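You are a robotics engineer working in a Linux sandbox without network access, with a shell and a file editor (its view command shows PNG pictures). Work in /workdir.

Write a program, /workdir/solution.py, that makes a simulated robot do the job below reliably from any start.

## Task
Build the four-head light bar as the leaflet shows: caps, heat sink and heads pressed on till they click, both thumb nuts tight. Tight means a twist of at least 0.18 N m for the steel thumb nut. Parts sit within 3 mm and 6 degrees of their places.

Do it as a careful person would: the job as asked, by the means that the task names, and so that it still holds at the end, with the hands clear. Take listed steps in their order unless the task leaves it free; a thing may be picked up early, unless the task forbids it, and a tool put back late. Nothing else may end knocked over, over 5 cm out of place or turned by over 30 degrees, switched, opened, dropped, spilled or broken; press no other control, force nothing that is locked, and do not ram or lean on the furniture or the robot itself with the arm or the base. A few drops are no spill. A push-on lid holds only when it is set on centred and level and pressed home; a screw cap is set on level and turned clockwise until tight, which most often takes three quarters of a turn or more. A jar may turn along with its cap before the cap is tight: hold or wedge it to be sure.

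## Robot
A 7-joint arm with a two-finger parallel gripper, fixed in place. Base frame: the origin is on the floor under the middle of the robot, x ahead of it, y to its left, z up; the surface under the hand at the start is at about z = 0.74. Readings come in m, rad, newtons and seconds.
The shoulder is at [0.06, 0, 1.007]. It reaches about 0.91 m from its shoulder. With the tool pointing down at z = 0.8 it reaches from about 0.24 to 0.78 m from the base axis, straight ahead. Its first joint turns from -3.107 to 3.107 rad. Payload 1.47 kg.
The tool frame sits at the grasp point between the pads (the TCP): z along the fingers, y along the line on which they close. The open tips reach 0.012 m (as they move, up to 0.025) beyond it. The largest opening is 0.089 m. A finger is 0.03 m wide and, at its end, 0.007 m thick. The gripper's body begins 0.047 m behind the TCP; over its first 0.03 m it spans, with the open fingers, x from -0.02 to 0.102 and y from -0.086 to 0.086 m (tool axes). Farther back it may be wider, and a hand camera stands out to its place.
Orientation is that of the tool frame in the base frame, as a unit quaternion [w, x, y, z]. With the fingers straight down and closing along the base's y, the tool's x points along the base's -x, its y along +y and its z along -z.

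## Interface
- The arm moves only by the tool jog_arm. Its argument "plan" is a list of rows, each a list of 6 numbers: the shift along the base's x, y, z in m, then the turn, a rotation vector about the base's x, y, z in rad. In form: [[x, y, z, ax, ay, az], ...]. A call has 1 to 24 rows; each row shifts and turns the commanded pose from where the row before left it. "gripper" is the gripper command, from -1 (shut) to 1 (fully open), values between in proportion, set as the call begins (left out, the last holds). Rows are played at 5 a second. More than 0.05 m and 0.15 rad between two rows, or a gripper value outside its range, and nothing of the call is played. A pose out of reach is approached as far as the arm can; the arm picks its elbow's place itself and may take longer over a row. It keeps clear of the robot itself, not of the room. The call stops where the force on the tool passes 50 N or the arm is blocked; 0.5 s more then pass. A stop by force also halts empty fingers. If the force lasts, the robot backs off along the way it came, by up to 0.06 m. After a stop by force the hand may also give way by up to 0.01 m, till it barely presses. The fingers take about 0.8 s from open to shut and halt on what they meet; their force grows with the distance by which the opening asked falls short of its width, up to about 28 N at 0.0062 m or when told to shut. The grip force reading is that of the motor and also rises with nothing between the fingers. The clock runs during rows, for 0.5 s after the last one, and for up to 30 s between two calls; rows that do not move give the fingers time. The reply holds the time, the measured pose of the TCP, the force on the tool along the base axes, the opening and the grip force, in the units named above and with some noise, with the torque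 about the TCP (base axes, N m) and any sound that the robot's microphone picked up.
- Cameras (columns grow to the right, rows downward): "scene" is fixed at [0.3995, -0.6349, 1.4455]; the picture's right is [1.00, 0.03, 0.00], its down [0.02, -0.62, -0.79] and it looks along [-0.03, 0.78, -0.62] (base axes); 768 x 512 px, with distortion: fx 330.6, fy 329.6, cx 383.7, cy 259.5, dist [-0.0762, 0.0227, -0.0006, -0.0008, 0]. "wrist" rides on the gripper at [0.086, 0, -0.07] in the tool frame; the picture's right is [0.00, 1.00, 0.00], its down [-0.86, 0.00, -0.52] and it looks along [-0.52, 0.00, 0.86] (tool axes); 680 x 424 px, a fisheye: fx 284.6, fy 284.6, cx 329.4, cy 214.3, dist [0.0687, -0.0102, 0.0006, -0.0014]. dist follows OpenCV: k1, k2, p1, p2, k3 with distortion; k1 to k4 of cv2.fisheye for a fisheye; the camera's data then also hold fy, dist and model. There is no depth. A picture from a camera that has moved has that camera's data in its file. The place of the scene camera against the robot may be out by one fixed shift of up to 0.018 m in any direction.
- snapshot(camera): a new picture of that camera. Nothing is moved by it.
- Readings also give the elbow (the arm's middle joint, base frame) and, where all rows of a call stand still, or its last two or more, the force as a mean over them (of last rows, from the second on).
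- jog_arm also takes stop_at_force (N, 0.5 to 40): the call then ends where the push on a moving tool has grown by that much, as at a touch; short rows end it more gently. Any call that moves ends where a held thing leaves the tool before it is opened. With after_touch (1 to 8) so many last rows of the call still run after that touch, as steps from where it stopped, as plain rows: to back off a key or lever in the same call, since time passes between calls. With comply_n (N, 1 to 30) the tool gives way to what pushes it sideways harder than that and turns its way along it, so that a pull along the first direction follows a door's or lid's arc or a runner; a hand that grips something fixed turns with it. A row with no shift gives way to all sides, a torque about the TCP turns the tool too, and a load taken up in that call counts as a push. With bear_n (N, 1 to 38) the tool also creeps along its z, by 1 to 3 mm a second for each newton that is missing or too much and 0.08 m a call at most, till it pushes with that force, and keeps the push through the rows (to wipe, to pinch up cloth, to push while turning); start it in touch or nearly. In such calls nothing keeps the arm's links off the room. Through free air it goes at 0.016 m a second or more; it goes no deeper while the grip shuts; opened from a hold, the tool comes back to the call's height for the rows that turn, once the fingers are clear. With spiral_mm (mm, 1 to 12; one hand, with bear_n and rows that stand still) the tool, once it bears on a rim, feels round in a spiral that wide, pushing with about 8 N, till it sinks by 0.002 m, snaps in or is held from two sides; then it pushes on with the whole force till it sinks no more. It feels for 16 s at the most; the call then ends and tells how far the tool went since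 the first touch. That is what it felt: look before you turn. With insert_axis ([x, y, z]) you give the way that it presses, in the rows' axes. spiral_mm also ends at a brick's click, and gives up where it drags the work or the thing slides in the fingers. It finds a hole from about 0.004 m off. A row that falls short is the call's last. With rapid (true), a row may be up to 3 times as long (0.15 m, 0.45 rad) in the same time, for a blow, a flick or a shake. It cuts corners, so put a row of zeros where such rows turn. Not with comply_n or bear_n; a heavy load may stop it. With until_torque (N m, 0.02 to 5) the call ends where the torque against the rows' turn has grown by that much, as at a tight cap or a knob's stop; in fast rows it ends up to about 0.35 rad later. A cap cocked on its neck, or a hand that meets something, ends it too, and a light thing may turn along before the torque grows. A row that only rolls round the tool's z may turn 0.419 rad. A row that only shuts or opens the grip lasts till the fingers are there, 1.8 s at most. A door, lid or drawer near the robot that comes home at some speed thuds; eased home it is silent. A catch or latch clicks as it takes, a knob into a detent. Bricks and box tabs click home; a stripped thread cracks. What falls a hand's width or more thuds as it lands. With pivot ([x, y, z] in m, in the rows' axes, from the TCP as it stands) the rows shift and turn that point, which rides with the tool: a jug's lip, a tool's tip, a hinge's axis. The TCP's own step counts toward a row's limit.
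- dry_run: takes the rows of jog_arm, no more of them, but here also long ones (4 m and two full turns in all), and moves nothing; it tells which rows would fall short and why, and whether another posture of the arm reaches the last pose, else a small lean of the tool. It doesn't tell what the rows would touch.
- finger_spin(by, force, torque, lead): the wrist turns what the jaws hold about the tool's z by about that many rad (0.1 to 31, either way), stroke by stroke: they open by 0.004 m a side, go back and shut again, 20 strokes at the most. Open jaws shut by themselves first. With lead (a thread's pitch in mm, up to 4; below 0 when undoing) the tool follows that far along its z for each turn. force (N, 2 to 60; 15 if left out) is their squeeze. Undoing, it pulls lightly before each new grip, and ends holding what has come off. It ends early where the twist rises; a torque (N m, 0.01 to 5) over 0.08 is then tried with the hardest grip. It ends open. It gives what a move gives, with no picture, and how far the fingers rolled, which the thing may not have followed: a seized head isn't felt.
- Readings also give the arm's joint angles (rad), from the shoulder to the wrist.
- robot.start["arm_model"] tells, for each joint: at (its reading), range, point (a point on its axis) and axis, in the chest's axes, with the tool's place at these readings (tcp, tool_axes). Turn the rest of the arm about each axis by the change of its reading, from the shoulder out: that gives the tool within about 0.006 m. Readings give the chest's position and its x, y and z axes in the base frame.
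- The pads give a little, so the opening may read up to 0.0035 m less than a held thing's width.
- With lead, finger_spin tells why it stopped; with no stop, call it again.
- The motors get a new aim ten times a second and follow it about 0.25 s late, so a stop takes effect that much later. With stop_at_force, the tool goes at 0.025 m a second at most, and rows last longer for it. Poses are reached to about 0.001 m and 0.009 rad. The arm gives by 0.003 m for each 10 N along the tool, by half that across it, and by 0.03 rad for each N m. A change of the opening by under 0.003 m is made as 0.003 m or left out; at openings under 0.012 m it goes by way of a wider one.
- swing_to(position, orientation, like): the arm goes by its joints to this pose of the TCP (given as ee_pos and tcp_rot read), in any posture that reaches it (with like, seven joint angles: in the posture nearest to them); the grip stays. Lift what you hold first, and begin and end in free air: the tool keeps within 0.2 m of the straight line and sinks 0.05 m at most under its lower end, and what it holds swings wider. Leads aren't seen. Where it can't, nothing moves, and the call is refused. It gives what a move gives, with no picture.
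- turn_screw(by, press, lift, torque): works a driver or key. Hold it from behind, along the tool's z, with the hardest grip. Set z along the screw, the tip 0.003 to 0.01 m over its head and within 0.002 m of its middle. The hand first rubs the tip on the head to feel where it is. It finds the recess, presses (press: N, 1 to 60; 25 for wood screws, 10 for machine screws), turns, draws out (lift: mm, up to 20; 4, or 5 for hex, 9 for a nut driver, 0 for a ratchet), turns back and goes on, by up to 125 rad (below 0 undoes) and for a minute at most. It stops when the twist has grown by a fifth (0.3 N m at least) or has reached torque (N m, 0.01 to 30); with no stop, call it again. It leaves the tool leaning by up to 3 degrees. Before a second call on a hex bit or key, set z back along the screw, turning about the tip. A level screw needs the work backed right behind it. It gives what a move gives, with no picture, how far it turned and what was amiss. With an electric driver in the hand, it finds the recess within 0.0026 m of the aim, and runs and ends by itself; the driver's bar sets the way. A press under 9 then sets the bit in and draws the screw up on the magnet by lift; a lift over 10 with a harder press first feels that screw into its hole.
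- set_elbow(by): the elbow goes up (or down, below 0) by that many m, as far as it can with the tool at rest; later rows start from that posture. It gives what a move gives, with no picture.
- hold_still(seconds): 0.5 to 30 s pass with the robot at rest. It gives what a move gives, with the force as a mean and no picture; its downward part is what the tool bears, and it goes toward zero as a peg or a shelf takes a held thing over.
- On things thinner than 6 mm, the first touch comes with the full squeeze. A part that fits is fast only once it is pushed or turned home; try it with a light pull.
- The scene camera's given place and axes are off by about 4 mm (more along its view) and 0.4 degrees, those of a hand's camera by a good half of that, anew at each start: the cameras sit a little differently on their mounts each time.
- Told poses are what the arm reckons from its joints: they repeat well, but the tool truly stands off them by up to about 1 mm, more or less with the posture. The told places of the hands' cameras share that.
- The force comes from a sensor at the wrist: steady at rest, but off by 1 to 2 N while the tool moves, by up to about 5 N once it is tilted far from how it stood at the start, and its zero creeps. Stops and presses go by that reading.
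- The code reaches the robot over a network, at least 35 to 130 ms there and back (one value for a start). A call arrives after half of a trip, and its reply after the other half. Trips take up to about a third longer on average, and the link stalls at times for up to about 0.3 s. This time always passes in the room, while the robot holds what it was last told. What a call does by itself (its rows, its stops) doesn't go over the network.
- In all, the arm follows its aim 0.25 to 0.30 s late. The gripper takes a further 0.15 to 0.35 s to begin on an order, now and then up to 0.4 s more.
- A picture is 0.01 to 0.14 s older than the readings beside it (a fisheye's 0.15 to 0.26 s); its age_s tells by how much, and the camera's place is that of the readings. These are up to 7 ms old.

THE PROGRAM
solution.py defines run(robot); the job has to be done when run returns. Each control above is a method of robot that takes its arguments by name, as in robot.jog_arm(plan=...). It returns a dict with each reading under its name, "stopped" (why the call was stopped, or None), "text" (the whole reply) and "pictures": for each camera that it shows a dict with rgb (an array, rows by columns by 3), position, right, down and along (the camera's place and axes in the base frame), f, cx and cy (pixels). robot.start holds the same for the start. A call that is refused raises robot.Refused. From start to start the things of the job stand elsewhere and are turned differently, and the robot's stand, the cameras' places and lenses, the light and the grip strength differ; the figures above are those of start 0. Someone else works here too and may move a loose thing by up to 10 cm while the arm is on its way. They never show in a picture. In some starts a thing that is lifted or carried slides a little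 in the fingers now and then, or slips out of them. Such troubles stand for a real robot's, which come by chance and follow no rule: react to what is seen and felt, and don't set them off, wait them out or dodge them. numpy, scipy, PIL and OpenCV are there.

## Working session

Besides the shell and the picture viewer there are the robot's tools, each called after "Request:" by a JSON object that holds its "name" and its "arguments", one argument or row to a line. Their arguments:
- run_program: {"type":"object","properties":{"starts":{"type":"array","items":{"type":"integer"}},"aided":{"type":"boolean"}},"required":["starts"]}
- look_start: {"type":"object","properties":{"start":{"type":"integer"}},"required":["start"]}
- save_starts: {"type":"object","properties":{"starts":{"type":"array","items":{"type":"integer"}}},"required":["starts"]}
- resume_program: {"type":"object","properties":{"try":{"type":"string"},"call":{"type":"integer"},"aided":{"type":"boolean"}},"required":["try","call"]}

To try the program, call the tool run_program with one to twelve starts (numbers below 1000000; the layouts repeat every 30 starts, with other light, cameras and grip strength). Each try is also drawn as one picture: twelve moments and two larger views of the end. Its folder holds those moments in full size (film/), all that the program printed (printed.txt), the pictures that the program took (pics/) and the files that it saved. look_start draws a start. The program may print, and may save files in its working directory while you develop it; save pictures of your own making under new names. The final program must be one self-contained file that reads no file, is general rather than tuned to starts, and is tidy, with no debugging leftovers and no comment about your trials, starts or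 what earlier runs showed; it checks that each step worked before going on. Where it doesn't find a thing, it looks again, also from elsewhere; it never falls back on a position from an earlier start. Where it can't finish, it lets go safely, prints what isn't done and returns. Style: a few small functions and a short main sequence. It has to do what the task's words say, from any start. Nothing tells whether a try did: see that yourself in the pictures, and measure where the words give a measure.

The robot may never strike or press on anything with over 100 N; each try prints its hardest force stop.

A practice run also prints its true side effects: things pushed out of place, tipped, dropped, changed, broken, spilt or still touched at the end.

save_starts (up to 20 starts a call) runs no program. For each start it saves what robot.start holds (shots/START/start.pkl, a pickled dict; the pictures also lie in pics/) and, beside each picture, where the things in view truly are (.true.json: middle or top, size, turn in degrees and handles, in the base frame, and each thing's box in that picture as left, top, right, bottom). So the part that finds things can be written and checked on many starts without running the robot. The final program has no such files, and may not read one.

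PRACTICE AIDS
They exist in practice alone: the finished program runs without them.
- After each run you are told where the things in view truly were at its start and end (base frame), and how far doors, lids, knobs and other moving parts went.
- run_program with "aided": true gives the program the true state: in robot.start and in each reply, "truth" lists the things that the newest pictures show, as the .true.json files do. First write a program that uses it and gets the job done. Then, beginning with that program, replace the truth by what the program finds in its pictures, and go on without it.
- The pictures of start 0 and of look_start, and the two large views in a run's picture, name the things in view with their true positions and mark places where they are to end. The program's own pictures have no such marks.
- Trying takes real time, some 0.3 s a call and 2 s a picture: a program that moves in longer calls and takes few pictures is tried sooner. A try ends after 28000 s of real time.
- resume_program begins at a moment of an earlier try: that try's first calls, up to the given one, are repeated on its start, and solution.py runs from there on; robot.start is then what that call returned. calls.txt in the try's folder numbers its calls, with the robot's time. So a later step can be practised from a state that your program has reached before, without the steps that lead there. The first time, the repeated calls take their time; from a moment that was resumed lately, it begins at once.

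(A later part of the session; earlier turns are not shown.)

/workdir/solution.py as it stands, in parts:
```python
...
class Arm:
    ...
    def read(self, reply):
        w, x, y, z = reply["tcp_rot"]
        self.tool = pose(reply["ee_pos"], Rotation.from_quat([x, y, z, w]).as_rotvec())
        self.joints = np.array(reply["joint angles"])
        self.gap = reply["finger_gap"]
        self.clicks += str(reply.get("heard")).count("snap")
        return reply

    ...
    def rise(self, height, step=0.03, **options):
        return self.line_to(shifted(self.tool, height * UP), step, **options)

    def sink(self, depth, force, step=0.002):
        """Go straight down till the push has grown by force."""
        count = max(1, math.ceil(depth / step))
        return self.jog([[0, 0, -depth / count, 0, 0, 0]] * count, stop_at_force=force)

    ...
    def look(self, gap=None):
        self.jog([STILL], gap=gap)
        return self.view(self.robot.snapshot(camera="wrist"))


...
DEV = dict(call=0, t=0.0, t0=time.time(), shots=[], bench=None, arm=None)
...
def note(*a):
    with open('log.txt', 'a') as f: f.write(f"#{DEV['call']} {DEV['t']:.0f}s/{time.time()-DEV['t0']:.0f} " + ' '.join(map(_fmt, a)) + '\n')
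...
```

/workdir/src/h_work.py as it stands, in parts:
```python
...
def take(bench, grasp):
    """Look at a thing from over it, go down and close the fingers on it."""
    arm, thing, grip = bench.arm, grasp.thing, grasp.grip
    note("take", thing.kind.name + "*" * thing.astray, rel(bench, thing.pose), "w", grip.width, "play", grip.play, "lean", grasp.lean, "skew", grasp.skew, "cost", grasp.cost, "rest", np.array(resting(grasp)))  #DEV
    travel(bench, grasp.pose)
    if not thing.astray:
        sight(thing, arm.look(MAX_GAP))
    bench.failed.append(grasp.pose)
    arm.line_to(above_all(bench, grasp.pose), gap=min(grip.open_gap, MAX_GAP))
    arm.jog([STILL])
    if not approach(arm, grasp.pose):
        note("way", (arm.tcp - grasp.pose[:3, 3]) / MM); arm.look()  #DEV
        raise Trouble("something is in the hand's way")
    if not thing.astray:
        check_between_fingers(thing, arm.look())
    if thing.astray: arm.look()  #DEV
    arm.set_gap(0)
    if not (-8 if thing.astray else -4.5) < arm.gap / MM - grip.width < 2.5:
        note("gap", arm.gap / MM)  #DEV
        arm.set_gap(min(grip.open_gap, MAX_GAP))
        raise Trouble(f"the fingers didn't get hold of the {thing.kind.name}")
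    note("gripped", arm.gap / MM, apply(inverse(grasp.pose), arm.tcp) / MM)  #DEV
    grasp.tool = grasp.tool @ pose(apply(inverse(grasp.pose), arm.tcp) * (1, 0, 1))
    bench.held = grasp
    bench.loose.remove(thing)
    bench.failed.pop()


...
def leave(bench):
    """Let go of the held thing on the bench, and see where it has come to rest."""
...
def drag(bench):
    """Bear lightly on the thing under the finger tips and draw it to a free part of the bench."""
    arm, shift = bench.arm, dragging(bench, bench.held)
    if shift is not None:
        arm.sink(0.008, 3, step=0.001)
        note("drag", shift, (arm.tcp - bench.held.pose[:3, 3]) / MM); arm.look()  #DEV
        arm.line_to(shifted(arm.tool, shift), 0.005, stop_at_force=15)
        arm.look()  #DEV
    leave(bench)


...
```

```bash
cd /workdir; cat src/e_find.py src/f_stray.py; cat tmp/exp_drag.py
```

```text
# ---------------------------------------------------------------- finding things

AREA = np.array([(-0.68, -0.26), (0.68, 0.46)])     # the part of the bench round the bar


def nudged(T, x, frame):
    """T shifted by x[:3] and turned by x[3:6], both in the given frame."""
    return frame @ pose(x[:3], x[3:6]) @ inverse(frame) @ T


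def fit(views, look, T, spread, reaches, hidden_by=(), frame=None):
    """Move T till the model's outline lies on the pictures' edges. Also gives the share that does.

    spread tells how far T is likely to be off along and about the axes of frame (else level ones)."""
    frame = pose(T[:3, 3]) if frame is None else frame
    spread = np.r_[np.maximum(spread, 1e-7), 0.3]
    hidden = [~view.free | view.mask_of(hidden_by, grow=3) for view in views]
    for reach in reaches:
        edges = [find_edges(view, look, T, reach, mask) for view, mask in zip(views, hidden)]
        strength = np.concatenate([e.strength for e in edges])
        if len(strength) < 12:
            return T, 0.0

        def misses(x):
            return np.concatenate([e.misses(nudged(T, x, frame), x[6]) for e in edges])

        x = solve(misses, strength, spread, max(0.8, reach / 2))
        share = np.average(strength * (np.abs(misses(x)) < 0.9), weights=np.concatenate([e.weight for e in edges]))
        T = nudged(T, x, frame)
    return T, share


def calibrate(views, bar, mount):
    """The bar's pose and the camera's true seat on the hand, from pictures of the bar."""
    spread = np.r_[[0.004] * 3, 1e-7, 1e-7, 0.01, [0.003] * 3, [0.005] * 3, 0.3]
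    for reach in (8, 5, 3, 2, 2):
        edges = [find_edges(view, BAR.look, bar, reach, ~view.free) for view in views]

        def misses(x):
            for view in views:
                view.remount(mount @ pose(x[6:9], x[9:12]))
            return np.concatenate([e.misses(nudged(bar, x, bar), x[12]) for e in edges])

        x = solve(misses, np.concatenate([e.strength for e in edges]), spread, max(0.8, reach / 2))
        misses(x)
        bar, mount = nudged(bar, x, bar), mount @ pose(x[6:9], x[9:12])
    return bar, mount


class Chart:
    """A level grid of square cells, on which pictures are laid out as seen from above."""

    def __init__(self, frame, area, cell):
        self.frame, self.low, self.cell = frame, np.array(area[0]), cell
        x, y = np.meshgrid(*[np.arange(a + 1.5 * cell, b, 4 * cell) for a, b in zip(*area)])
        self.nodes = apply(frame, np.stack([x, y, 0 * x], -1))

    def spread(self, values):
        return cv2.resize(values.astype(np.float32), None, fx=4, fy=4)

    def lay(self, view, image, height):
        """The image at that height over the chart, with NaN where the picture doesn't show it."""
        return cv2.remap(np.where(view.free, image, np.nan).astype(np.float32),
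                         self.spread(view.project(self.nodes + height * UP)), None,
                         cv2.INTER_LINEAR, borderValue=np.nan)

    def filled(self, views, stuff, height):
        """From 0 to 1 for each cell: how well the pictures agree that something is at that height."""
        bare = [1 - self.lay(view, view.stuff[stuff], height).astype(np.float16) for view in views]

        def weights():
            for view, seen in zip(views, bare):
                yield np.isfinite(seen) * self.spread(view.clarity(self.nodes + height * UP))

        best, total, usual, most = reduce(np.maximum, weights()) + 1e-9, 1e-9, 0, 0
        for seen, weight in zip(map(np.nan_to_num, bare), weights()):
            total, usual = total + weight, usual + seen * weight
            most = np.maximum(most, seen * np.minimum(1, 4 * weight / best))
        return 1 - (usual / total + np.maximum(usual / total, most)) / 2

    def place(self, row, column, yaw=0.0):
        return self.frame @ upright([*(self.low + self.cell * np.array([column, row])), 0], yaw)

    def stencil(self, solids, yaw, radius):
        """The solids' footprints, turned by yaw, on a square of cells round their origin."""
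        half = math.ceil(radius / self.cell)
        out = np.zeros((2 * half + 1,) * 2, np.uint8)
        for solid in solids:
            corners = apply(upright((0, 0, 0), yaw), solid)[:, :2] / self.cell + half
            cv2.fillConvexPoly(out, cv2.convexHull(np.round(corners * 16).astype(np.int32)), 1, shift=4)
        return out.astype(np.float32)


class Relief:
    """How high some solids, grown by a margin, stand over the bench, in cells of 1 mm."""
    LOW, SHAPE = np.array([-0.85, -0.35]), (1000, 1700)

    def __init__(self, bar, solids, margin=0.0):
        self.to_bar = inverse(bar)
        self.heights = np.zeros(self.SHAPE, np.float32)
        for solid in sorted((apply(self.to_bar, s) for s in solids), key=lambda s: s[:, 2].max()):
            ring = cv2.convexHull(np.round((solid[:, :2] - self.LOW) / MM).astype(np.int32))
            top = float(solid[:, 2].max() + min(margin / 4, 0.003))
            cv2.fillConvexPoly(self.heights, ring, top)
            cv2.polylines(self.heights, [ring], True, top, max(1, round(2 * margin / MM)))

    def gaps(self, points):
        """How far each point could sink before it meets something."""
        local = apply(self.to_bar, points)
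        cells = np.clip(np.round((local[:, :2] - self.LOW) / MM).astype(int), 0, np.array(self.SHAPE[::-1]) - 1)
        return local[:, 2] - self.heights[cells[:, 1], cells[:, 0]]

    def headroom(self, points):
        return float(self.gaps(points).min())

    def hides(self, point, eye):
        return self.headroom(np.linspace(point, eye, 100)) < 0


def spot_bar(view):
    """The bar's rough pose in an overview: a light plate with dark posts between dark blocks."""
    chart = Chart(upright((0, 0, BENCH_Z), 0), ((-0.2, -0.95), (1.15, 0.95)), 0.004)
    light = np.nan_to_num(np.log(chart.lay(view, view.channel("bright"), 0.045) + 20), nan=4.3)
    found = []
    for yaw in np.radians(np.arange(-180, 0, 2.5)):
        plate, dark, near = (chart.stencil(solids, yaw, 0.27) for solids in (
            [box(380, 100, 0, 0)], DARK_SOLIDS, [box(500, 130, 0, 0)]))
        pattern = plate * (1 - dark) - 2 * dark
        score = cv2.filter2D(light, -1, near * (pattern - pattern.sum() / near.sum()))
        found.append((score.max(), chart.place(*np.unravel_index(score.argmax(), score.shape), yaw)))
    rough = max(found, key=lambda f: f[0])[1]
    return fit([view], BAR.look, rough, [0.01, 0.01, 0.003, 0, 0, 0.05], (8, 5, 3, 2))


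def radius_of(solids):
    return max(np.linalg.norm(solid[:, :2], axis=1).max() for solid in solids)


def footprints(views, kind, bar):
    """Poses at which the pictures show this shape with bare bench round it, each with its score."""
    radius = radius_of(kind.face)
    chart = Chart(bar, AREA, 0.002 if radius < 0.06 else 0.004)
    filled = chart.filled(views, kind.stuff, kind.face[0][0, 2])
    best, best_yaw = np.zeros_like(filled), np.zeros_like(filled)
    for yaw in np.linspace(0, kind.period, int(kind.period * radius / chart.cell / 2) + 1, endpoint=False):
        inside = chart.stencil(kind.face, yaw, radius + 3 * chart.cell)
        around = cv2.dilate(inside, cv2.getStructuringElement(cv2.MORPH_ELLIPSE, (5, 5))) - inside
        score = cv2.filter2D(filled, -1, inside / inside.sum() - around / around.sum())
        best_yaw[score > best] = yaw
        best = np.maximum(best, score)
    peaks = np.argwhere((best > 0.35) & (best == ndimage.maximum_filter(best, int(radius / chart.cell) | 1)))
    return [(best[r, c], chart.place(r, c, best_yaw[r, c])) for r, c in peaks]


def refit(thing, views, reaches):
    """The thing as these pictures show it on its support, and the share of its outline that is seen."""
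    turn = 0.003 / radius_of(thing.kind.solids) if thing.kind.period else 0
    T, share = fit(views, thing.kind.look, thing.pose, [0.003, 0.003, 0, 0, 0, turn], reaches)
    return Thing(thing.kind, T), share


def overlap(a, b):
    """Whether the footprints of two things cover much of each other. Things may stand on the strip."""
    if (a.kind is STRIP) != (b.kind is STRIP):
        return False
    rings = [cv2.convexHull(np.vstack(t.solids)[:, :2].astype(np.float32) / np.float32(MM)) for t in (a, b)]
    return cv2.intersectConvexConvex(*rings)[0] > 0.3 * min(map(cv2.contourArea, rings))


def supported(thing, known):
    """The thing lifted onto the strip if it stands within its outline."""
    for strip in (other for other in known if other.kind is STRIP):
        x, y, _ = apply(inverse(strip.pose), thing.middle)
        if abs(x) < 0.08 and abs(y) < 0.018:
            return Thing(thing.kind, shifted(thing.pose, 0.006 * UP))
    return thing


def guesses(views, kind, bar, known):
    """Things of this kind that may be on the bench, each with how well the pictures bear it out."""
    relief = Relief(bar, solids_of(known))
    big, middle = radius_of(kind.face) > 0.06, kind.face[0].mean(0)
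    ways = [pose()] + [turned_about(middle, math.pi * UP)] * (kind.period == TURN)
    for (score, T), way in itertools.product(footprints(views, kind, bar), ways):
        thing = supported(Thing(kind, T @ way), known)
        top = apply(T, middle + 0.01 * UP)
        clear = [v for v in views if v.sees(top[None])[0] and not relief.hides(top, v.eye)]
        best = sorted(clear, key=lambda v: -v.clarity(top))[:5 if big else 3]
        if best and best[0].clarity(top) > 2 and not any(overlap(thing, other) for other in known):
            thing, share = refit(thing, best, (8, 5, 3, 2) if big else kind.reaches)
            thing.q = (round(float(score), 2), round(float(share), 2))  #DEV
            if share > 0.35 and score + share > 1.0:
                yield score + share, thing


def detect(views, bar, known):
    """The things that the pictures show on the bench, beside the known ones."""
    def wanted(kind):
        count = len(kind.seat.places) if kind.seat else 1
        return sum(thing.kind is kind for thing in known + found) < count

    found = []
    for kinds in ((COVER, *SCENERY), SMALL_PARTS):
        ranked = [guess for kind in filter(wanted, kinds) for guess in guesses(views, kind, bar, known + found)]
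        for _, thing in sorted(ranked, key=lambda guess: -guess[0]):
            if wanted(thing.kind) and not any(overlap(thing, other) for other in found):
                found.append(thing)
    return found


def bench_outline(views, bar):
    """A convex outline, in the base frame, round all of the bench that the pictures show bare."""
    chart = Chart(bar, AREA, 0.004)
    bare = chart.filled(views, "part", 0) + chart.filled(views, "wood", 0) < 0.2
    cells = cv2.convexHull(np.argwhere(ndimage.binary_opening(bare, iterations=3)).astype(np.int32))
    return np.array([chart.place(*cell)[:2, 3] for cell in cells[:, 0]], np.float32)


# ---------------------------------------------------------------- finding a part that has fallen

def all_round(count):
    """Directions spread evenly over the sphere."""
    z, angle = np.linspace(-1, 1, 2 * count + 1)[1::2], np.arange(count) * math.pi * (3 - math.sqrt(5))
    return np.c_[np.sqrt(1 - z * z) * np.cos(angle), np.sqrt(1 - z * z) * np.sin(angle), z]


SIGHTS = all_round(300)


def hull_edges(hull, spacing):
    """Short pieces of a hull's edges: their middles, their runs and the normals of their two faces."""
    pieces = []
    for face, (corners, others) in enumerate(zip(hull.simplices, hull.neighbors)):
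        for corner, other in enumerate(others):
            a, b = hull.points[np.delete(corners, corner)]
            normals, count = hull.equations[[face, other], :3], math.ceil(norm(b - a) / spacing)
            if face < other and normals[0] @ normals[1] < 0.9999:
                pieces += [(a + (b - a) * (i + 0.5) / count, (b - a) / count, *normals) for i in range(count)]
    return pieces


def first_hits(hulls, points, sight):
    """How far beyond each point a look from this side meets a hull, with the normal there and which it is."""
    depths, normals = [], []
    for hull in hulls:
        planes = hull.equations
        rate = planes[:, :3] @ sight + 1e-9
        reach = (points @ planes[:, :3].T + planes[:, 3]) / rate
        front = np.where(rate > 0, reach, -np.inf)
        depths.append(np.where(front.max(1) < reach[:, rate < 0].min(1) - 1e-5, front.max(1), np.inf))
        normals.append(planes[front.argmax(1), :3])
    nearest, each = np.argmin(depths, 0), np.arange(len(points))
    return np.array(depths)[nearest, each], np.array(normals)[nearest, each], nearest


def some_of(weights, count):
    run = np.cumsum(weights)
    return np.searchsorted(run, (np.arange(count) + 0.5) * run[-1] / count)


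@lru_cache
def sketches(kind):
    """What shows of a part from each of the sights: points on its edges, with their runs, their faces'
    normals and their whole length; and points on its faces, with their normals and shades."""
    hulls = [ConvexHull(solid - kind.middle) for solid, _ in kind.shape]
    shades = np.array([shade for _, shade in kind.shape])
    edges = np.array([piece for hull in hulls for piece in hull_edges(hull, kind.size / 15)])
    points, runs, sides = edges[:, 0], edges[:, 1], edges[:, 2:]
    rays = np.random.default_rng(0).uniform(-0.5, 0.5, (600, 3)) * np.ptp(points, axis=0)
    sharp, rows = sides.prod(1).sum(1) < 0.6, []
    for sight in SIGHTS:
        facing = sides @ sight > 0
        shown = np.flatnonzero(facing.any(1) & (sharp | ~facing.all(1)))
        shown = shown[first_hits(hulls, points[shown], sight)[0] > -0.0003]
        lengths = np.linalg.norm(np.cross(runs[shown], sight), axis=1)
        shown = shown[some_of(lengths, 96)]
        depths, normals, solids = first_hits(hulls, rays, sight)
        hit = some_of(np.isfinite(depths), 96)
        rows.append((points[shown], runs[shown], (sides * facing[..., None])[shown], lengths.sum(),
                     rays[hit] - depths[hit, None] * sight, normals[hit], shades[solids[hit]]))
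    return [np.array(column, np.float32) for column in zip(*rows)]


def likeness(view, images, kind, turns, places, stride):
    """How well a picture bears out a part in each of these attitudes and places.

    Its edges have to show, above all those of the faces that the light from above makes bright;
    its faces have to be shaded so, and not to be bare bench."""
    sight = (np.einsum("ni,nij->nj", view.eye - places, turns) @ SIGHTS.T).argmax(1)
    points, runs, sides, length, spots, normals, shades = (
        table[sight, ::stride] if table.ndim > 1 else table[sight] / table.mean() for table in sketches(kind))
    real, imaginary, bright, bare = images

    def pixels(points):
        return view.project(points @ turns.transpose(0, 2, 1) + places[:, None])

    def at(image, pixels):
        return np.float32(image[tuple(np.clip(np.round(pixels), 0, view.size - 1).astype(int).T[::-1])].T)

    def light(normals):
        return np.maximum(0, np.einsum("n...i,ni->n...", normals, turns[:, 2])) ** 2

    starts, spots = pixels(points), pixels(spots)
    way = (pixels(points + runs) - starts) @ (1, 1j)
    match = ((at(real, starts) + 1j * at(imaginary, starts)) * np.conj(way) / (way + 1e-9)).real
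    edges = np.average(match, 1, 0.25 + light(sides).max(2))
    both = np.array([at(bright, spots) + 10, shades * (0.4 + 0.6 * light(normals))])
    seen, due = both / both.mean(2, keepdims=True) - 1
    shading = (2 * (seen * due).mean(1) + 0.01) / ((seen ** 2 + due ** 2).mean(1) + 0.01)
    return (edges - 0.2) * np.sqrt(length) + 0.5 * shading - 0.7 * at(bare, spots).mean(1)


def clues(view, kind, blur):
    """A picture's edges, brightness and what can't be this part, for a search that may be off by blur pixels."""
    bare = 1 - np.nan_to_num(view.stuff["part"], nan=1) * view.free
    if kind is CAP:
        bare = np.clip(2 - view.channel("blue") / 30, 0, 1)
    lines = ndimage.gaussian_filter(view.lines(), blur) * 2.5 * blur
    lines /= np.maximum(1, abs(lines))
    return np.float16([lines.real, lines.imag, ndimage.gaussian_filter(view.channel("bright"), blur - 1), bare])


def varied(turns, places, scores, count):
    """The indices of the best scores, with a handicap for each better one that is tilted and placed alike."""
    groups = np.c_[np.digitize(turns[:, 2, 2], (-0.7, 0.7, 0.98)), np.round(places[:, :2] / 0.03)]
    order, better = np.argsort(-scores)[:30 * count], Counter()
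    handicaps = []
    for group in map(tuple, groups[order]):
        better[group] += 1
        handicaps.append(4 * better[group] / count)
    return order[np.argsort(handicaps - scores[order])[:count]]


class Search:
    """Tries a part in many attitudes and places against some pictures."""

    def __init__(self, views, kind, bar, known):
        self.views, self.kind, self.relief = views, kind, Relief(bar, solids_of(known))
        self.lookalikes = [(thing.middle, 0.35 * kind.size) for thing in known if thing.kind is kind]
        self.lookalikes += [(apply(thing.pose, 0.08 * UP), 0.042) for thing in known if thing.kind is COVER]
        self.random, self.images = np.random.default_rng(0), {}
        self.skin = 0.92 * (np.vstack([skin(s, kind.size / 5) for s in kind.solids]) - kind.middle)

    def focus(self, blur):
        self.images.update((view, clues(view, self.kind, blur)) for view in self.views)

    def clearance(self, turns, places):
        return reduce(np.minimum, (self.relief.gaps(turns @ point + places) for point in self.skin))

    def scores(self, turns, places, stride=1):
        """The mean likeness in the three most telling of the four pictures that show each place best."""
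        clarity = np.array([view.clarity(places) * view.sees(places) for view in self.views])
        chosen = (clarity >= np.sort(clarity, 0)[-4:][0]) & (clarity > 0)
        scores = np.full(clarity.shape, -0.3)
        for view, row, some in zip(self.views, scores, chosen):
            row[some] = likeness(view, self.images[view], self.kind, turns[some], places[some], stride)
        return np.sort(scores, 0)[-3:].mean(0)

    def dropped(self, spots):
        """The part lying at these spots, mostly on one of its faces."""
        count, random = len(spots), self.random
        tilts = np.choose(random.choice(5, count, p=(0.25, 0.3, 0.1, 0.2, 0.15)),
                          [0, TURN / 4, TURN / 2, 0.8 * random.random(count), math.pi * random.random(count)])
        angles = np.c_[random.integers(4, size=count) * TURN / 4, tilts, TURN * random.random(count)]
        turns = Rotation.from_euler("zyz", angles).as_matrix()
        return turns, spots - self.clearance(turns, spots)[:, None] * UP + 0.04 * self.kind.size * UP / 2

    def improved(self, turns, places, step, stride, tries=8):
        """Each attitude and place, or the best of a few near it, with its score."""
        turns, places = np.repeat(turns, tries, 0), np.repeat(places, tries, 0)
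        steps = step * self.random.normal(size=(len(turns), 6)) * (self.random.random((len(turns), 6)) < 0.5)
        steps *= self.random.lognormal(0, 0.8, (len(turns), 1))
        steps[::tries] = 0
        turns = Rotation.from_rotvec(steps[:, 3:] / (0.4 * self.kind.size)).as_matrix() @ turns
        places = places + steps[:, :3]
        clearance = self.clearance(turns, places)
        scores = self.scores(turns, places, stride) - 20 * np.maximum(abs(clearance - 0.003) - 0.004, 0)
        for middle, radius in self.lookalikes:
            scores -= np.linalg.norm(places - middle, axis=1) < radius
        best = scores.reshape(-1, tries).argmax(1) + np.arange(0, len(turns), tries)
        return turns[best], places[best], scores[best]

    def results(self, spots, count):
        """The ways in which the pictures may show the part near these spots, with scores, the best first."""
        spots = spots[self.random.integers(len(spots), size=count)] + self.random.normal(0, 0.002, (count, 3))
        self.focus(2.5)
        turns, places, scores = map(np.concatenate, zip(*(
            self.improved(*self.dropped(some), 0, 3, tries=1) for some in np.array_split(spots, count // 2500))))
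        for blur, keep, step, rounds, stride in ((2.5, 600, 0.002, 4, 3), (1.5, 200, 0.001, 8, 2), (1, 48, 0.0006, 16, 1)):
            best = varied(turns, places, scores, keep)
            turns, places = turns[best], places[best]
            self.focus(blur)
            for _ in range(rounds):
                turns, places, scores = self.improved(turns, places, step, stride)
        if self.kind is SLEEVE:     # its two ends are alike
            turns[turns[:, 2, 2] < 0] *= (1, -1, -1)
        poses = np.tile(np.eye(4), (len(turns), 1, 1))
        poses[:, :3, :3], poses[:, :3, 3] = turns, places - turns @ self.kind.middle
        return [(scores[i], Thing(self.kind, poses[i], astray=True)) for i in np.argsort(-scores)]

    def ratings(self, things):
        """The scores of these things just as they are."""
        self.focus(1)
        return self.scores(np.array([thing.pose[:3, :3] for thing in things]),
                           np.array([thing.middle for thing in things]))


class CoverSearch(Search):
    """The cover is hollow, so that it can hang on the bar at any slant. It keeps about parallel to it."""

    def clearance(self, turns, places):
        return np.minimum(super().clearance(turns, places), 0.003)

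    def dropped(self, spots):
        count, random, bar = len(spots), self.random, inverse(self.relief.to_bar)
        angles = np.c_[random.uniform(-1.7, 1.7, count), random.normal(yaw_of(bar), 0.06, count)]
        heights = bar[2, 3] + random.uniform(0.035, 0.13, count)
        return Rotation.from_euler("xz", angles).as_matrix(), np.c_[spots[:, :2], heights]

    def results(self, spots, count):
        score, cover = super().results(spots, count)[0]
        cover.pose, share = fit(self.views, COVER.look, cover.pose, [0.003] * 3 + [0.03, 0.01, 0.01], (4, 3, 2),
                                frame=cover.pose)
        return [(max(score, share), cover)]


def search_for(views, kind, bar, known):
    return CoverSearch(views, kind, bar, []) if kind is COVER else Search(views, kind, bar, known)



def _run(robot):
    bench = prepare(robot); checkpoint(bench)
    board = [t for t in bench.loose if t.kind is BOARD]
    grips, BOARD.other_grips = BOARD.other_grips, BOARD.other_grips[1:]
    try:
        grasp = parking_grasp(bench, board)
        take(bench, grasp); (put_down if grasp.grip.width else drag)(bench)
    except Trouble as t: note('TROUBLE', t)
    BOARD.other_grips = grips
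    try: persist(bench, BOARD)
    except Trouble as t: note('GAVE UP', t)
    withdraw(bench)
```

```bash
cd /workdir; cat tmp/dev.py; cat tmp/sumlog.py; cat tmp/rec.sh; ls runs | tail -30
```

```text
# ================================================================ dev logging
import pickle, time, os, traceback
np.set_printoptions(suppress=True, linewidth=200)
DEV = dict(call=0, t=0.0, t0=time.time(), shots=[], bench=None, arm=None)
def kname(k): return k.name
KINDS = {kname(k): k for k in (*PARTS, BAR, STRIP, LEAFLET)}
def truth_of(bench, kind, spot):
    key = {'heat sink': 'sink', 'thumb nut': 'nut'}.get(kind.name, kind.name)
    c = [x for x in (DEV['shots'][-1]['truth'] if DEV['shots'] else None) or [] if x['name'].endswith(key) and not any(t.kind is kind and not t.astray and apart(t.middle, x['centre']) < 0.008 for t in bench.things)]
    return min(c, key=lambda x: apart(x['centre'], spot), default=None)
def truth_near(bench, kind, spot):
    x = truth_of(bench, kind, spot)
    return f"TRUE {np.round(apply(inverse(bench.bar), x['centre']) / MM).tolist()} {x['tilt']}" if x else ''
def _fmt(a):
    if isinstance(a, np.ndarray): return str(a.round(2).tolist())
    if isinstance(a, (float, np.floating)): return f"{a:.3g}"
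    return str(a)
def note(*a):
    with open('log.txt', 'a') as f: f.write(f"#{DEV['call']} {DEV['t']:.0f}s/{time.time()-DEV['t0']:.0f} " + ' '.join(map(_fmt, a)) + '\n')
def rel(bench, T, place=(0, 0)):
    R = inverse(bench.bar) @ T
    return np.r_[R[:3, 3] / MM - (*place, 0), yaw_of(R), lean_of(R)]
def stock(bench):
    DEV['bench'] = bench
    return '; '.join(f"{kname(t.kind)}{'*' * t.astray} {np.round(apply(inverse(bench.bar), t.middle)[:2] / MM).astype(int).tolist()} {getattr(t, 'q', '')}" for t in bench.loose)
def freeze(bench):
    return dict(fitted=[(kname(t.kind), t.pose) for t in bench.fitted], loose=[(kname(t.kind), t.pose) for t in bench.loose], outline=bench.outline, astray=[t.astray for t in bench.loose],
                mount=bench.arm.mount, surveys=bench.surveys, held=bench.held and (kname(bench.held.thing.kind), bench.held.tool))
def checkpoint(bench):
    DEV['bench'] = bench
    pickle.dump(freeze(bench), open(f"state_{DEV['call']}.pkl", 'wb'))
    note('=== checkpoint', len(bench.fitted) - 1)
def thaw(robot, path):
    st = pickle.load(open(path, 'rb')); arm = Arm(robot); arm.mount = st['mount']; arm.jog([STILL])
    return Bench(arm, [Thing(KINDS[n], T) for n, T in st['fitted']], [Thing(KINDS[n], T, a) for (n, T), a in zip(st['loose'], st.get('astray', [False] * 99))], outline=st['outline'], surveys=st['surveys'])
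_KNOWN = {'stopped', 'text', 'time_s', 'ee_pos', 'tcp_rot', 'force', 'moment', 'finger_gap', 'grasp_force', 'joint angles', 'elbow', 'chest position', 'chest axes', 'pictures', 'truth', 'mean force', "joints allow a turn about the tool's z of"}
class Spy:
    def __init__(s, robot):
        s._r = robot; s.start = robot.start; s.Refused = robot.Refused
        pickle.dump({k: v for k, v in robot.start.items()}, open('start.pkl', 'wb'))
    def __getattr__(s, name):
        def call(**kw):
            try: r = getattr(s._r, name)(**kw)
            except s.Refused as e:
                DEV['call'] += 1; note('REFUSED', name, e); raise
            DEV['call'] += 1; DEV['t'] = r.get('time_s', DEV['t'])
            extra = {k: v for k, v in r.items() if k not in _KNOWN and not k.startswith('stopped in')}
            stop = (r.get('stopped') or '').split(';')[0].replace('the force on the tool changed by as much as was asked', 'touch')
            opts = {k: (round(v, 2) if isinstance(v, float) else v) for k, v in kw.items() if k not in ('plan', 'position', 'orientation', 'like', 'camera')}
            with open('calls.log', 'a') as f:
                f.write(f"#{DEV['call']} {DEV['t']} {name} {len(kw.get('plan', ''))} {np.sum(kw.get('plan', [[0]]), 0).round(4).tolist()} {opts} -> {r.get('ee_pos')} F{r.get('force')} M{r.get('moment')} g{r.get('finger_gap')} J{r.get('joint angles')} {stop} {extra}\n")
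            if 'heard' in extra or name == 'finger_spin' or (stop and 'touch' not in stop): note('  >', name, stop, extra)
            if name == 'snapshot':
                arm, bench = DEV['arm'], DEV['bench']
                DEV['shots'].append(dict(call=DEV['call'], tool=arm.tool, gap=arm.gap, mount=arm.mount, state=bench and freeze(bench), truth=r.get('truth'),
                                         pic={k: v for k, v in r['pictures']['wrist'].items() if k != 'rgb'}))
                pickle.dump(DEV['shots'], open('shots.pkl', 'wb'))
            return r
        return call
_arm_init = Arm.__init__
def _init(self, robot):
    DEV['arm'] = self; _arm_init(self, robot)
Arm.__init__ = _init
_run = run
def run(robot):
    global prepare
    if globals().get('RESUME'):
        DEV['call'] = int(RESUME.split('_')[-1][:-4]); prepare = lambda r: thaw(r, RESUME)
    try: _run(Spy(robot))
    except Exception:
        note(traceback.format_exc()); raise
    note('END')
import sys,re,glob
def show(d,only=None):
    print('=====',d)
    cur=''
    for l in open(d+'/log.txt'):
        l=l.strip()
        m=re.match(r'#(\d+) (\S+) +(.*)',l)
        if not m: print(l); continue
        c,t,r=m.groups()
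        r=r.replace('-0.0,','0,').replace('0.0,','0,').replace(', ',',')
        if r.startswith('take'):
            if cur: print(cur)
            a=re.match(r'take (.*?) \[(.*?)\] w (\S+) play (\S+) lean (\S+) skew (\S+) cost (\S+)',r)
            cur=f"#{c} {a[1]}"+(f" w{a[3]}p{a[4]}l{float(a[5]):.1f}s{a[6]}" if float(a[7])>0.9 or abs(float(a[5]))>0.01 else '')
        elif r.startswith('hover'): cur+=' hov '+r.split()[-1][:4]
        elif r.startswith('close'): cur+=' cl '+r.split()[1].split(',')[0][1:]+'/'+r.split()[-1][:4]
        elif r.startswith('gripped'): cur+=' g'+r.split()[1]
        elif r.startswith('in hand'): p=r.split(); v=eval(p[2]); cur+=f' ih({v[0]:.1f},{v[2]:.1f},{float(p[3]):.2f})/{p[4][:4]}'
        elif r.startswith('slide'): p=r.split(); cur+=f' sl{float(p[1]):.1f}/{p[2][:4]}'
        elif r.split()[0] in('slip','truth','gap'): cur+=' '+r
        elif r.startswith('short'): cur+=' SHORT'
        elif r.startswith('bar '): p=r.split(); v=eval(p[1]); cur+=f' b({v[0]:.1f},{v[1]:.1f})/{p[3][:4]}'
        elif r.split()[0] in('sunk','spiral','pushed'): v=eval(r.split()[1]); cur+=f' {r.split()[0][:2]}({v[0]:.1f},{v[1]:.1f},{v[2]:.1f})'
        elif r.startswith('proud'): cur+=' PR '+r.split()[-3][:5]+' c'+r.split()[-1]
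        elif r.startswith('TROUBLE'): cur+=f' !!#{c} '+r[8:50]
        elif r.startswith('parked'): cur+=' parked'
        elif r.startswith('>') and 'heard' in r: cur+=' <'+re.search(r"'heard': '(.*?)'",r)[1]+'>'
        elif r.startswith('> finger_spin'): cur+=' spin'+re.search(r"rolled': ([-\d.]+)",r)[1][:4]
        elif r.startswith('REFUSED') or r.startswith('detour'): cur+=' '+r[:30]
    print(cur)
for a in sys.argv[2:]: show(f'runs/{sys.argv[1]}_start{a}')
for s in "${@:2}"; do echo "=== $s"; grep -E "DROP|examine|suspects|TROUBLE|take .*\*|parked|GAVE|gap |way |proud|Trace|Error|heard.*thud|limit" runs/$1_start$s/log.txt | sed -E 's/ [0-9]+s\/[0-9]+//; s/\.0([],])/\1/g; s/, /,/g; s/True/*/g; s/False/-/g' | cut -c1-190; done
021_start170
021_start171
021_start172
021_start173
021_start174
021_start175
021_start176
021_start177
022_start180
022_start181
022_start182
022_start183
022_start184
022_start185
022_start186
022_start187
022_start188
022_start189
022_start190
022_start191
023_start210
023_start212
023_start213
023_start214
023_start215
023_start220
023_start221
023_start225
023_start233
023_start238
```

```bash
cd /workdir; for s in 212 214 215; do echo "== $s"; grep -E "take|drag|gripped|refound|parked|TROUBLE|proud|GAVE" runs/023_start$s/log.txt | cut -c1-220; c=$(grep -m1 " drag " runs/023_start$s/log.txt | sed -E 's/^#([0-9]+).*/\1/'); for k in $(seq $((c-2)) $((c+7))); do grep "^#$k " runs/023_start$s/calls.log | sed -E 's/ J\[.*\]//' | cut -c1-260; done; done; tail -5 runs/023_start210/log.txt
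```

```text
== 212
#102 177s/351 take board [-485.48, 111.15, 0.0, -2.14, 0.0] w 0 play 0 lean 0.8 skew 0 cost 1.45 rest [0.0, 0.8, 0.04]
#112 201s/379 gripped 0 [-0.12, -0.08, 0.23]
#113 204s/382 drag [-0.12, -0.13, -0.0] [0.05, 0.66, -4.8]
#119 216s/400 parked at [-355.11, -10.14, -4.69, -2.15, 0.0]
#130 228s/419 refound None
#139 238s/446 TROUBLE the board didn't stay where it was put
#139 238s/446 TROUBLE no board is to be seen
#208 350s/627 take sleeve* [-15.27, -109.88, 7.42, 1.68, 1.56] w 15 play 8 lean -0.45 skew 0 cost 4.34 rest [1.4, 1.0, 0.03]
#217 383s/652 gripped 13.9 [0.22, 0.52, 0.08]
#221 394s/668 parked at [296.58, 14.08, 2.27, -2.17, 0.11]
#224 397s/673 refound False
#234 409s/699 take board [-467.1, 97.67, 0.0, -2.14, 0.0] w 50 play 7 lean 0.7 skew 0 cost 1.21 rest [0.0, 0.7, 0.03]
#245 437s/724 gripped 49.6 [0.21, -0.26, -0.67]
#248 445s/732 parked at [-330.3, -9.69, -0.1, 2.95, 0.0]
#261 461s/753 refound [-329.65, -9.42, 0.0, 2.95, 0.0]
#261 461s/753 take board [-329.65, -9.42, 0.0, 2.95, 0.0] w 50 play 7 lean 0 skew 0 cost 0.217 rest [0.0, 0.0, 0.03]
#270 478s/771 gripped 49.6 [0.21, -0.18, -0.59]
#282 507s/808 proud board -0.0467 clicks 0
#111 200.3 snapshot 0 [0] {} -> None FNone MNone gNone JNone  {'taken': ''}
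#112 201.3 jog_arm 1 [0.0, 0.0, 0.0, 0.0, 0.0, 0.0] {'gripper': -1.0} -> [0.6415, 0.6303, 0.7772] F[0.3, 0.0, 0.2] M[0.01, 0.05, 0.03] g0.0  {}
#113 204.0 jog_arm 8 [0.0, 0.0, -0.008, 0.0, 0.0, 0.0] {'stop_at_force': 3} -> [0.6416, 0.6309, 0.7724] F[0.5, 0.1, 1.0] M[0.02, 0.05, 0.04] g0.0 stopped in row 8: touch {}
#114 204.8 jog_arm 1 [0.0, 0.0, 0.0, 0.0, 0.0, 0.0] {} -> [0.6416, 0.6309, 0.7725] F[0.5, 0.1, 0.7] M[0.0, 0.06, 0.03] g0.0  {}
#115 204.8 snapshot 0 [0] {} -> None FNone MNone gNone JNone  {'taken': ''}
#116 210.3 jog_arm 24 [-0.064, -0.0687, 0.0, 0.0, 0.0, 0.0] {'stop_at_force': 15} -> [0.5772, 0.5614, 0.7722] F[0.2, 0.1, 0.1] M[0.0, 0.04, 0.01] g0.0  {}
#117 215.4 jog_arm 22 [-0.0573, -0.0614, 0.0, 0.0, 0.0, 0.0] {'stop_at_force': 15} -> [0.5203, 0.5001, 0.7727] F[0.3, 0.0, 0.2] M[0.0, 0.07, 0.02] g0.0  {}
#118 216.2 jog_arm 1 [0.0, 0.0, 0.0, 0.0, 0.0, 0.0] {} -> [0.5201, 0.5002, 0.7725] F[0.2, -0.1, 0.1] M[0.02, 0.05, 0.03] g0.0  {}
#119 216.2 snapshot 0 [0] {} -> None FNone MNone gNone JNone  {'taken': ''}
#120 217.6 jog_arm 1 [0.0, 0.0, 0.0, 0.0, 0.0, 0.0] {'gripper': -0.82} -> [0.5201, 0.5002, 0.7725] F[0.1, 0.2, 0.0] M[-0.01, 0.03, -0.01] g0.0079  {}
== 214
#102 169s/351 take board [-256.48, 305.48, 0.0, 0.04, 0.0] w 0 play 0 lean 0.6 skew 0 cost 0.967 rest [0.0, 0.6, 0.04]
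#111 194s/376 gripped 0 [-0.02, 0.12, -0.14]
#112 197s/379 drag [-0.17, 0.05, -0.0] [0.34, 0.18, -6.0]
#118 209s/402 parked at [-304.57, 142.36, -6.2, 0.05, 0.0]
#129 221s/425 refound [-305.58, 150.27, 0.0, 0.23, 0.0]
#129 221s/425 take board [-305.58, 150.27, 0.0, 0.23, 0.0] w 50 play 7 lean 0 skew 0 cost 0.0301 rest [0.0, 0.0, 0.03]
#138 236s/443 gripped 49.7 [-0.24, 0.24, -0.37]
#148 255s/469 proud board -0.567 clicks 0
#110 193.3 snapshot 0 [0] {} -> None FNone MNone gNone JNone  {'taken': ''}
#111 194.2 jog_arm 1 [0.0, 0.0, 0.0, 0.0, 0.0, 0.0] {'gripper': -1.0} -> [0.8394, 0.3058, 0.778] F[-2.2, 0.9, -0.5] M[-0.08, -0.32, -0.13] g0.0  {}
#112 196.8 jog_arm 8 [0.0, 0.0, -0.008, 0.0, 0.0, 0.0] {'stop_at_force': 3} -> [0.8397, 0.3061, 0.772] F[-2.4, 0.7, 2.1] M[-0.08, -0.28, -0.12] g0.0  {}
#113 197.6 jog_arm 1 [0.0, 0.0, 0.0, 0.0, 0.0, 0.0] {} -> [0.8397, 0.3061, 0.772] F[-2.3, 1.0, 2.1] M[-0.12, -0.29, -0.13] g0.0  {}
#114 197.6 snapshot 0 [0] {} -> None FNone MNone gNone JNone  {'taken': ''}
#115 203.0 jog_arm 24 [-0.09, 0.0263, 0.0, 0.0, 0.0, 0.0] {'stop_at_force': 15} -> [0.7514, 0.3316, 0.7719] F[0.3, 0.0, 3.3] M[-0.1, -0.39, -0.14] g0.0  {}
#116 207.8 jog_arm 21 [-0.0758, 0.0221, 0.0, 0.0, 0.0, 0.0] {'stop_at_force': 15} -> [0.6758, 0.3539, 0.7718] F[-0.3, 0.4, 3.9] M[-0.1, -0.41, -0.16] g0.0  {}
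#117 208.6 jog_arm 1 [0.0, 0.0, 0.0, 0.0, 0.0, 0.0] {} -> [0.6758, 0.3539, 0.7718] F[0.1, 0.4, 4.0] M[-0.11, -0.36, -0.16] g0.0  {}
#118 208.6 snapshot 0 [0] {} -> None FNone MNone gNone JNone  {'taken': ''}
#119 210.8 jog_arm 1 [0.0, 0.0, 0.0, 0.0, 0.0, 0.0] {'gripper': -0.82} -> [0.6754, 0.3539, 0.7722] F[-2.2, 1.4, 1.5] M[-0.11, -0.33, -0.17] g0.0016  {}
== 215
#39 44s/160 take board [-350.07, 5.77, 0.0, -1.07, 0.0] w 0 play 0 lean 0.15 skew 0 cost 0.182 rest [0.0, 0.15, 0.04]
#47 75s/185 TROUBLE the board is no longer where it was
#47 75s/186 take board [-349.82, 5.7, 0.0, -1.07, 0.0] w 0 play 0 lean 0.15 skew 0 cost 1.19 rest [0.0, 0.15, 0.04]
#51 81s/192 TROUBLE the board is no longer where it was
#90 131s/289 take board [-435.07, -46.13, 0.0, -1.1, 0.0] w 0 play 0 lean 0.3 skew 0 cost 1.4 rest [0.0, 0.3, 0.04]
#99 157s/315 gripped 0 [-0.0, -0.16, 0.23]
#100 159s/317 drag [0.01, -0.08, -0.0] [-0.11, 0.02, -3.6]
#105 165s/329 parked at [-354.9, -34.78, -3.61, -1.1, 0.0]
#116 177s/351 refound None
#125 186s/378 TROUBLE the board didn't stay where it was put
#155 223s/453 take board [-429.09, -44.05, 0.0, -1.11, 0.0] w 0 play 0 lean 0.3 skew 0 cost 1.4 rest [0.0, 0.3, 0.04]
#164 253s/478 gripped 0 [-0.23, -0.24, -0.05]
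#165 255s/480 drag [0.01, -0.07, -0.0] [0.34, 0.38, -3.7]
#170 261s/491 parked at [-355.47, -34.65, -4.19, -1.11, 0.0]
#181 273s/509 refound None
#190 283s/534 TROUBLE the board didn't stay where it was put
#190 283s/534 GAVE UP a board could not be fitted
#98 155.7 snapshot 0 [0] {} -> None FNone MNone gNone JNone  {'taken': ''}
#99 156.6 jog_arm 1 [0.0, 0.0, 0.0, 0.0, 0.0, 0.0] {'gripper': -1.0} -> [0.5914, 0.5391, 0.7773] F[-0.4, 0.1, -0.3] M[0.03, -0.05, -0.01] g0.0  {}
#100 158.9 jog_arm 8 [0.0, 0.0, -0.008, 0.0, 0.0, 0.0] {'stop_at_force': 3} -> [0.5914, 0.539, 0.7737] F[-0.5, -0.3, -0.1] M[0.08, -0.06, -0.01] g0.0 stopped in row 7: touch {}
#101 159.7 jog_arm 1 [0.0, 0.0, 0.0, 0.0, 0.0, 0.0] {} -> [0.5916, 0.5392, 0.7738] F[-0.5, -0.2, -0.1] M[0.06, -0.05, -0.02] g0.0  {}
#102 159.7 snapshot 0 [0] {} -> None FNone MNone gNone JNone  {'taken': ''}
#103 164.6 jog_arm 21 [0.0113, -0.08, 0.0, 0.0, 0.0, 0.0] {'stop_at_force': 15} -> [0.6027, 0.4589, 0.7736] F[-0.7, 0.3, -0.4] M[0.01, -0.09, -0.04] g0.0  {}
#104 165.4 jog_arm 1 [0.0, 0.0, 0.0, 0.0, 0.0, 0.0] {} -> [0.603, 0.4589, 0.7737] F[-0.6, 0.3, -0.4] M[0.02, -0.08, -0.04] g0.0  {}
#105 165.4 snapshot 0 [0] {} -> None FNone MNone gNone JNone  {'taken': ''}
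#106 166.7 jog_arm 1 [0.0, 0.0, 0.0, 0.0, 0.0, 0.0] {'gripper': -0.82} -> [0.6029, 0.4589, 0.7736] F[-0.5, 0.1, -0.5] M[0.04, -0.08, -0.03] g0.008  {}
#107 168.5 jog_arm 6 [0.0, 0.0, 0.1251, 0.0, 0.0, 0.0] {} -> [0.6028, 0.4581, 0.8987] F[-0.8, -0.3, -0.3] M[0.08, -0.1, -0.02] g0.008  {}
  File "solution.py", line 1652, in take
    arm, thing, grip = bench.arm, grasp.thing, grasp.grip
                                  ^^^^^^^^^^^
AttributeError: 'NoneType' object has no attribute 'thing'
```

```bash
cd /workdir; cut -c1-260 runs/023_start215/log.txt | head -60; ls runs/023_start215 runs/023_start215/pics | head -70
```

```text
#39 44s/158 stock cover [16, 170] (0.83, 0.72); peg strip [-105, -105] (0.76, 0.67); leaflet [-35, 390] (0.52, 0.89); thumb nut [61, -102] (0.86, 0.99); thumb nut [188, -126] (0.84, 0.99); motor [-402, 105] (0.82, 0.98); motor [-328, -143] (0.83, 0.98); sleeve
#39 44s/158 === checkpoint 0
#39 44s/160 take board [-350.07, 5.77, 0.0, -1.07, 0.0] w 0 play 0 lean 0.15 skew 0 cost 0.182 rest [0.0, 0.15, 0.04]
#42 66s/175 hover [-0.07, -0.25, -0.0] -0.000503 0.716
#47 75s/185 close [0.84, 0.05, -0.0] -0.00927 0.000403
#47 75s/185 TROUBLE the board is no longer where it was
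#47 75s/186 take board [-349.82, 5.7, 0.0, -1.07, 0.0] w 0 play 0 lean 0.15 skew 0 cost 1.19 rest [0.0, 0.15, 0.04]
#51 81s/192 hover [0.0, 0.0, 0.0] 0 0
#51 81s/192 TROUBLE the board is no longer where it was
#90 131s/287 examine board [-435.0, -46.0, 10.0] [(0.88, [-435.0, -46.0, 7.0], 1, True), (0.93, [-435.0, -46.0, 6.0], 0, False)] 
#90 131s/287 stock cover [16, 170] (0.85, 0.79); thumb nut [188, -126] (0.85, 0.99); motor [-402, 105] (0.83, 0.99); thumb nut [62, -102] (0.88, 0.93); motor [-328, -143] (0.85, 0.95); sleeve [-208, -153] (0.72, 0.98); sleeve [71, -154] (0.66, 0.99); head [323
#90 131s/289 take board [-435.07, -46.13, 0.0, -1.1, 0.0] w 0 play 0 lean 0.3 skew 0 cost 1.4 rest [0.0, 0.3, 0.04]
#93 147s/303 hover [-0.11, -0.08, -0.0] 6.46e-05 0.812
#98 156s/314 close [-0.19, -0.36, -0.0] -0.000554 0.72
#99 157s/315 gripped 0 [-0.0, -0.16, 0.23]
#100 159s/317 drag [0.01, -0.08, -0.0] [-0.11, 0.02, -3.6]
#105 165s/329 parked at [-354.9, -34.78, -3.61, -1.1, 0.0]
#116 177s/351 refound None
#125 186s/378 examine board [-355.0, -35.0, 10.0] [(-0.2, [-400.0, -30.0, 8.0], 177, True)] 
#125 186s/378 TROUBLE the board didn't stay where it was put
#155 223s/451 stock cover [16, 170] (0.84, 0.75); thumb nut [62, -102] (0.85, 0.98); motor [-328, -143] (0.84, 0.95); motor [-402, 105] (0.78, 0.98); thumb nut [188, -126] (0.81, 0.93); sleeve [-208, -154] (0.75, 0.97); sleeve [70, -154] (0.75, 0.96); heat sin
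#155 223s/453 take board [-429.09, -44.05, 0.0, -1.11, 0.0] w 0 play 0 lean 0.3 skew 0 cost 1.4 rest [0.0, 0.3, 0.04]
#158 243s/468 hover [-0.35, -0.15, -0.0] 0.00307 0.795
#163 252s/477 close [-0.24, -0.74, -0.0] -0.00116 0.694
#164 253s/478 gripped 0 [-0.23, -0.24, -0.05]
#165 255s/480 drag [0.01, -0.07, -0.0] [0.34, 0.38, -3.7]
#170 261s/491 parked at [-355.47, -34.65, -4.19, -1.11, 0.0]
#181 273s/509 refound None
#190 283s/534 examine board [-355.0, -35.0, 10.0] [(-0.3, [-398.0, -32.0, 10.0], 176, True)] 
#190 283s/534 TROUBLE the board didn't stay where it was put
#190 283s/534 GAVE UP a board could not be fitted
#191 296s/541 END
runs/023_start215:
calls.log
calls.txt
film
film.png
log.txt
pics
printed.txt
shots.pkl
solution.py
start.pkl
state_39.pkl

runs/023_start215/pics:
000_scene.json
000_scene.png
000_wrist.json
000_wrist.png
004_wrist.json
004_wrist.png
008_wrist.json
008_wrist.png
011_wrist.json
011_wrist.png
015_wrist.json
015_wrist.png
018_wrist.json
018_wrist.png
022_wrist.json
022_wrist.png
026_wrist.json
026_wrist.png
029_wrist.json
029_wrist.png
033_wrist.json
033_wrist.png
036_wrist.json
036_wrist.png
039_wrist.json
039_wrist.png
043_wrist.json
043_wrist.png
046_wrist.json
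046_wrist.png
050_wrist.json
050_wrist.png
056_wrist.json
056_wrist.png
061_wrist.json
061_wrist.png
064_wrist.json
064_wrist.png
068_wrist.json
068_wrist.png
071_wrist.json
071_wrist.png
075_wrist.json
075_wrist.png
078_wrist.json
078_wrist.png
082_wrist.json
082_wrist.png
085_wrist.json
085_wrist.png
089_wrist.json
089_wrist.png
092_wrist.json
092_wrist.png
095_wrist.json
095_wrist.png
```

```bash
cd /workdir; cp -r src tmp/src_v6; python - <<'E'
p='src/h_work.py'; s=open(p).read()
s=s.replace("""        arm.sink(0.008, 3, step=0.001)
        note("drag",""","""        arm.sink(0.008, 3, step=0.001)
        arm.rise(-0.0016)
        note("drag",""")
s=s.replace("""        arm.look()  #DEV
    leave(bench)


def fetch""","""        arm.look()  #DEV
        arm.rise(0.006)
    leave(bench)


def fetch""")
open(p,'w').write(s)
E
bash tmp/build.sh final; awk 'length>110 {print FILENAME":"FNR": "length": "$0}' solution.py; wc solution.py; cat tmp/t6.py; cat tmp/layouts.py | head -40
```

```text
solution.py:361: 127:         return (spine[:, None] + np.vstack([cylinder(90, -25, -25, sides=12), cylinder(40, -48, -48, sides=6)])).reshape(-1, 3)
solution.py:709: 115:         share = np.average(strength * (np.abs(misses(x)) < 0.9), weights=np.concatenate([e.weight for e in edges]))
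solution.py:791: 112:         cells = np.clip(np.round((local[:, :2] - self.LOW) / MM).astype(int), 0, np.array(self.SHAPE[::-1]) - 1)
solution.py:884: 112:         ranked = [guess for kind in filter(wanted, kinds) for guess in guesses(views, kind, bar, known + found)]
solution.py:994: 113:     """A picture's edges, brightness and what can't be this part, for a search that may be off by blur pixels."""
solution.py:1000: 112:     return np.float16([lines.real, lines.imag, ndimage.gaussian_filter(view.channel("bright"), blur - 1), bare])
solution.py:1068: 113:             self.improved(*self.dropped(some), 0, 3, tries=1) for some in np.array_split(spots, count // 2500))))
solution.py:1069: 123:         for blur, keep, step, rounds, stride in ((2.5, 600, 0.002, 4, 3), (1.5, 200, 0.001, 8, 2), (1, 48, 0.0006, 16, 1)):
solution.py:1102: 112:         cover.pose, share = fit(self.views, COVER.look, cover.pose, [0.003] * 3 + [0.03, 0.01, 0.01], (4, 3, 2),
solution.py:1165: 115:         return Thing(self.held.thing.kind, shifted(self.arm.tool @ inverse(self.held.tool), -self.held.slide * UP))
solution.py:1168: 113:         taken = [apply(inverse(self.bar), thing.pose[:3, 3]) / MM for thing in self.fitted if thing.kind is kind]
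solution.py:1178: 114:         skins = apply(self.carried.pose, np.vstack([skin(solid, 0.008) for solid in self.held.thing.kind.solids]))
solution.py:1179: 116:         return np.vstack([hand_points(self.held.grip.width * MM), apply(inverse(self.arm.tool), skins - 0.01 * UP)])
solution.py:1256: 114:         yield from (replace(grasp, cost=grasp.cost + 2) for grasp in grasps(thing, kind.grips + kind.other_grips))
solution.py:1334: 114:             if suits(frame @ down, grasp.grip) and (thing.astray or any(suits(frame @ T, onward) for T in again)):
solution.py:1343: 119:     points = np.vstack([apply(grasp.pose, grasp.grip.points), apply(thing.pose, skin(thing.kind.solids[0]) + MM * UP)])
solution.py:1389: 119:     near, far = (bench.relief(bench.held.grip.width * MM / 2 + margin).heights[::10, ::10] for margin in (0.035, 0.07))
solution.py:1397: 119:     risky = (np.apply_along_axis(bench.inland, -1, points) < 0.06) | (abs(distances(bench.arm.shoulder) - 0.49) > 0.19)
solution.py:1434: 121:     return min(relief.headroom(apply(arm.forward(joints)[0], body)) for joints in np.linspace(arm.joints, end, 25)[2:-2])
solution.py:1471: 113:     """Go to a goal near by as exactly as the arm can, feeling for anything in the way. Tells if it got there."""
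solution.py:1502: 113:     bearing, out, *rest = arm.polar(arm.aimed_at(spot, bearing, np.clip(1.5 * (out - 0.35), 0.1, 0.5), distance))
solution.py:1520: 116:     spots = [(way * (x + offset), y, 0) for y, way in ((-0.13, 1), (0.17, -1)) for x in np.linspace(-0.46, 0.46, 5)]
solution.py:1536: 115:     spots = np.array([chart.place(*cell)[:3, 3] for cell in np.argwhere(chart.filled(views, "part", 0.007) > 0.5)])
 1864 10769 86075 solution.py
exec(open('/workdir/tmp/lib.py').read()); exec(open('/workdir/tmp/layouts.py').read())
import time
from multiprocessing import Pool
L=layouts()
def staged(k,kind):
    b=bench_of(*L[k])
    for other in PARTS[:PARTS.index(kind)]:
        b.loose=[t for t in b.loose if t.kind is not other]
        b.fitted+=[Thing(other,b.bar@upright(MM*np.array([*p,other.seat.home]),other.seat.yaw)) for p in other.seat.places]
    return b
def one(a):
    k,name=a; kind=KINDS[name]; b=staged(k,kind); out=[]
    things=sorted((t for t in b.loose if t.kind is kind),key=lambda t:apart(t.middle,b.arm.shoulder))
    for t in things:
        d=apart(t.middle,b.arm.shoulder)
        if d>0.76:
            T0=t.pose; row=f"{k:2d} {name} {d:.2f}:"
            per=min(kind.period,TURN/2)
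            for a in ([0] if not per else np.arange(10)/10*per):
                t.pose=T0@upright((0,0,0),a)
                t0=time.time(); g=parking_grasp(b,[t]); g=g if g and g.thing is t else None
                row+=' '+('----------' if g is None else f"w{g.grip.width:2.0f}l{g.lean:.1f}c{g.cost:.1f}")+f"({time.time()-t0:.0f})"
            out.append(row)
        b.loose.remove(t)
    return out
if __name__=='__main__':
  with Pool(2) as p:
    for rows in p.imap(one,[(k,n) for n in sys.argv[1:] for k in sorted(L)]):
        for r in rows: print(r,flush=True)
import types,re
def layouts():
    out={}
    for d in sorted(glob.glob('/workdir/runs/0[12]*_start*')):
        n=int(d.split('start')[-1]); fs=sorted(glob.glob(d+'/state_*.pkl'),key=lambda f:int(f.split('_')[-1][:-4]))
        if not fs or not os.path.exists(d+'/start.pkl'): continue
        st=pickle.load(open(fs[0],'rb'))
        if len(st['fitted'])==1 and len(st['loose'])==21 and st.get('outline') is not None: out[n%30]=(d,fs[0])
    return out
def bench_of(d,f):
    st=pickle.load(open(f,'rb')); arm=Arm(types.SimpleNamespace(start=pickle.load(open(d+'/start.pkl','rb'))))
    return Bench(arm,[Thing(KINDS[n],T) for n,T in st['fitted']],[Thing(KINDS[n],T) for n,T in st['loose']],outline=st['outline'])
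```

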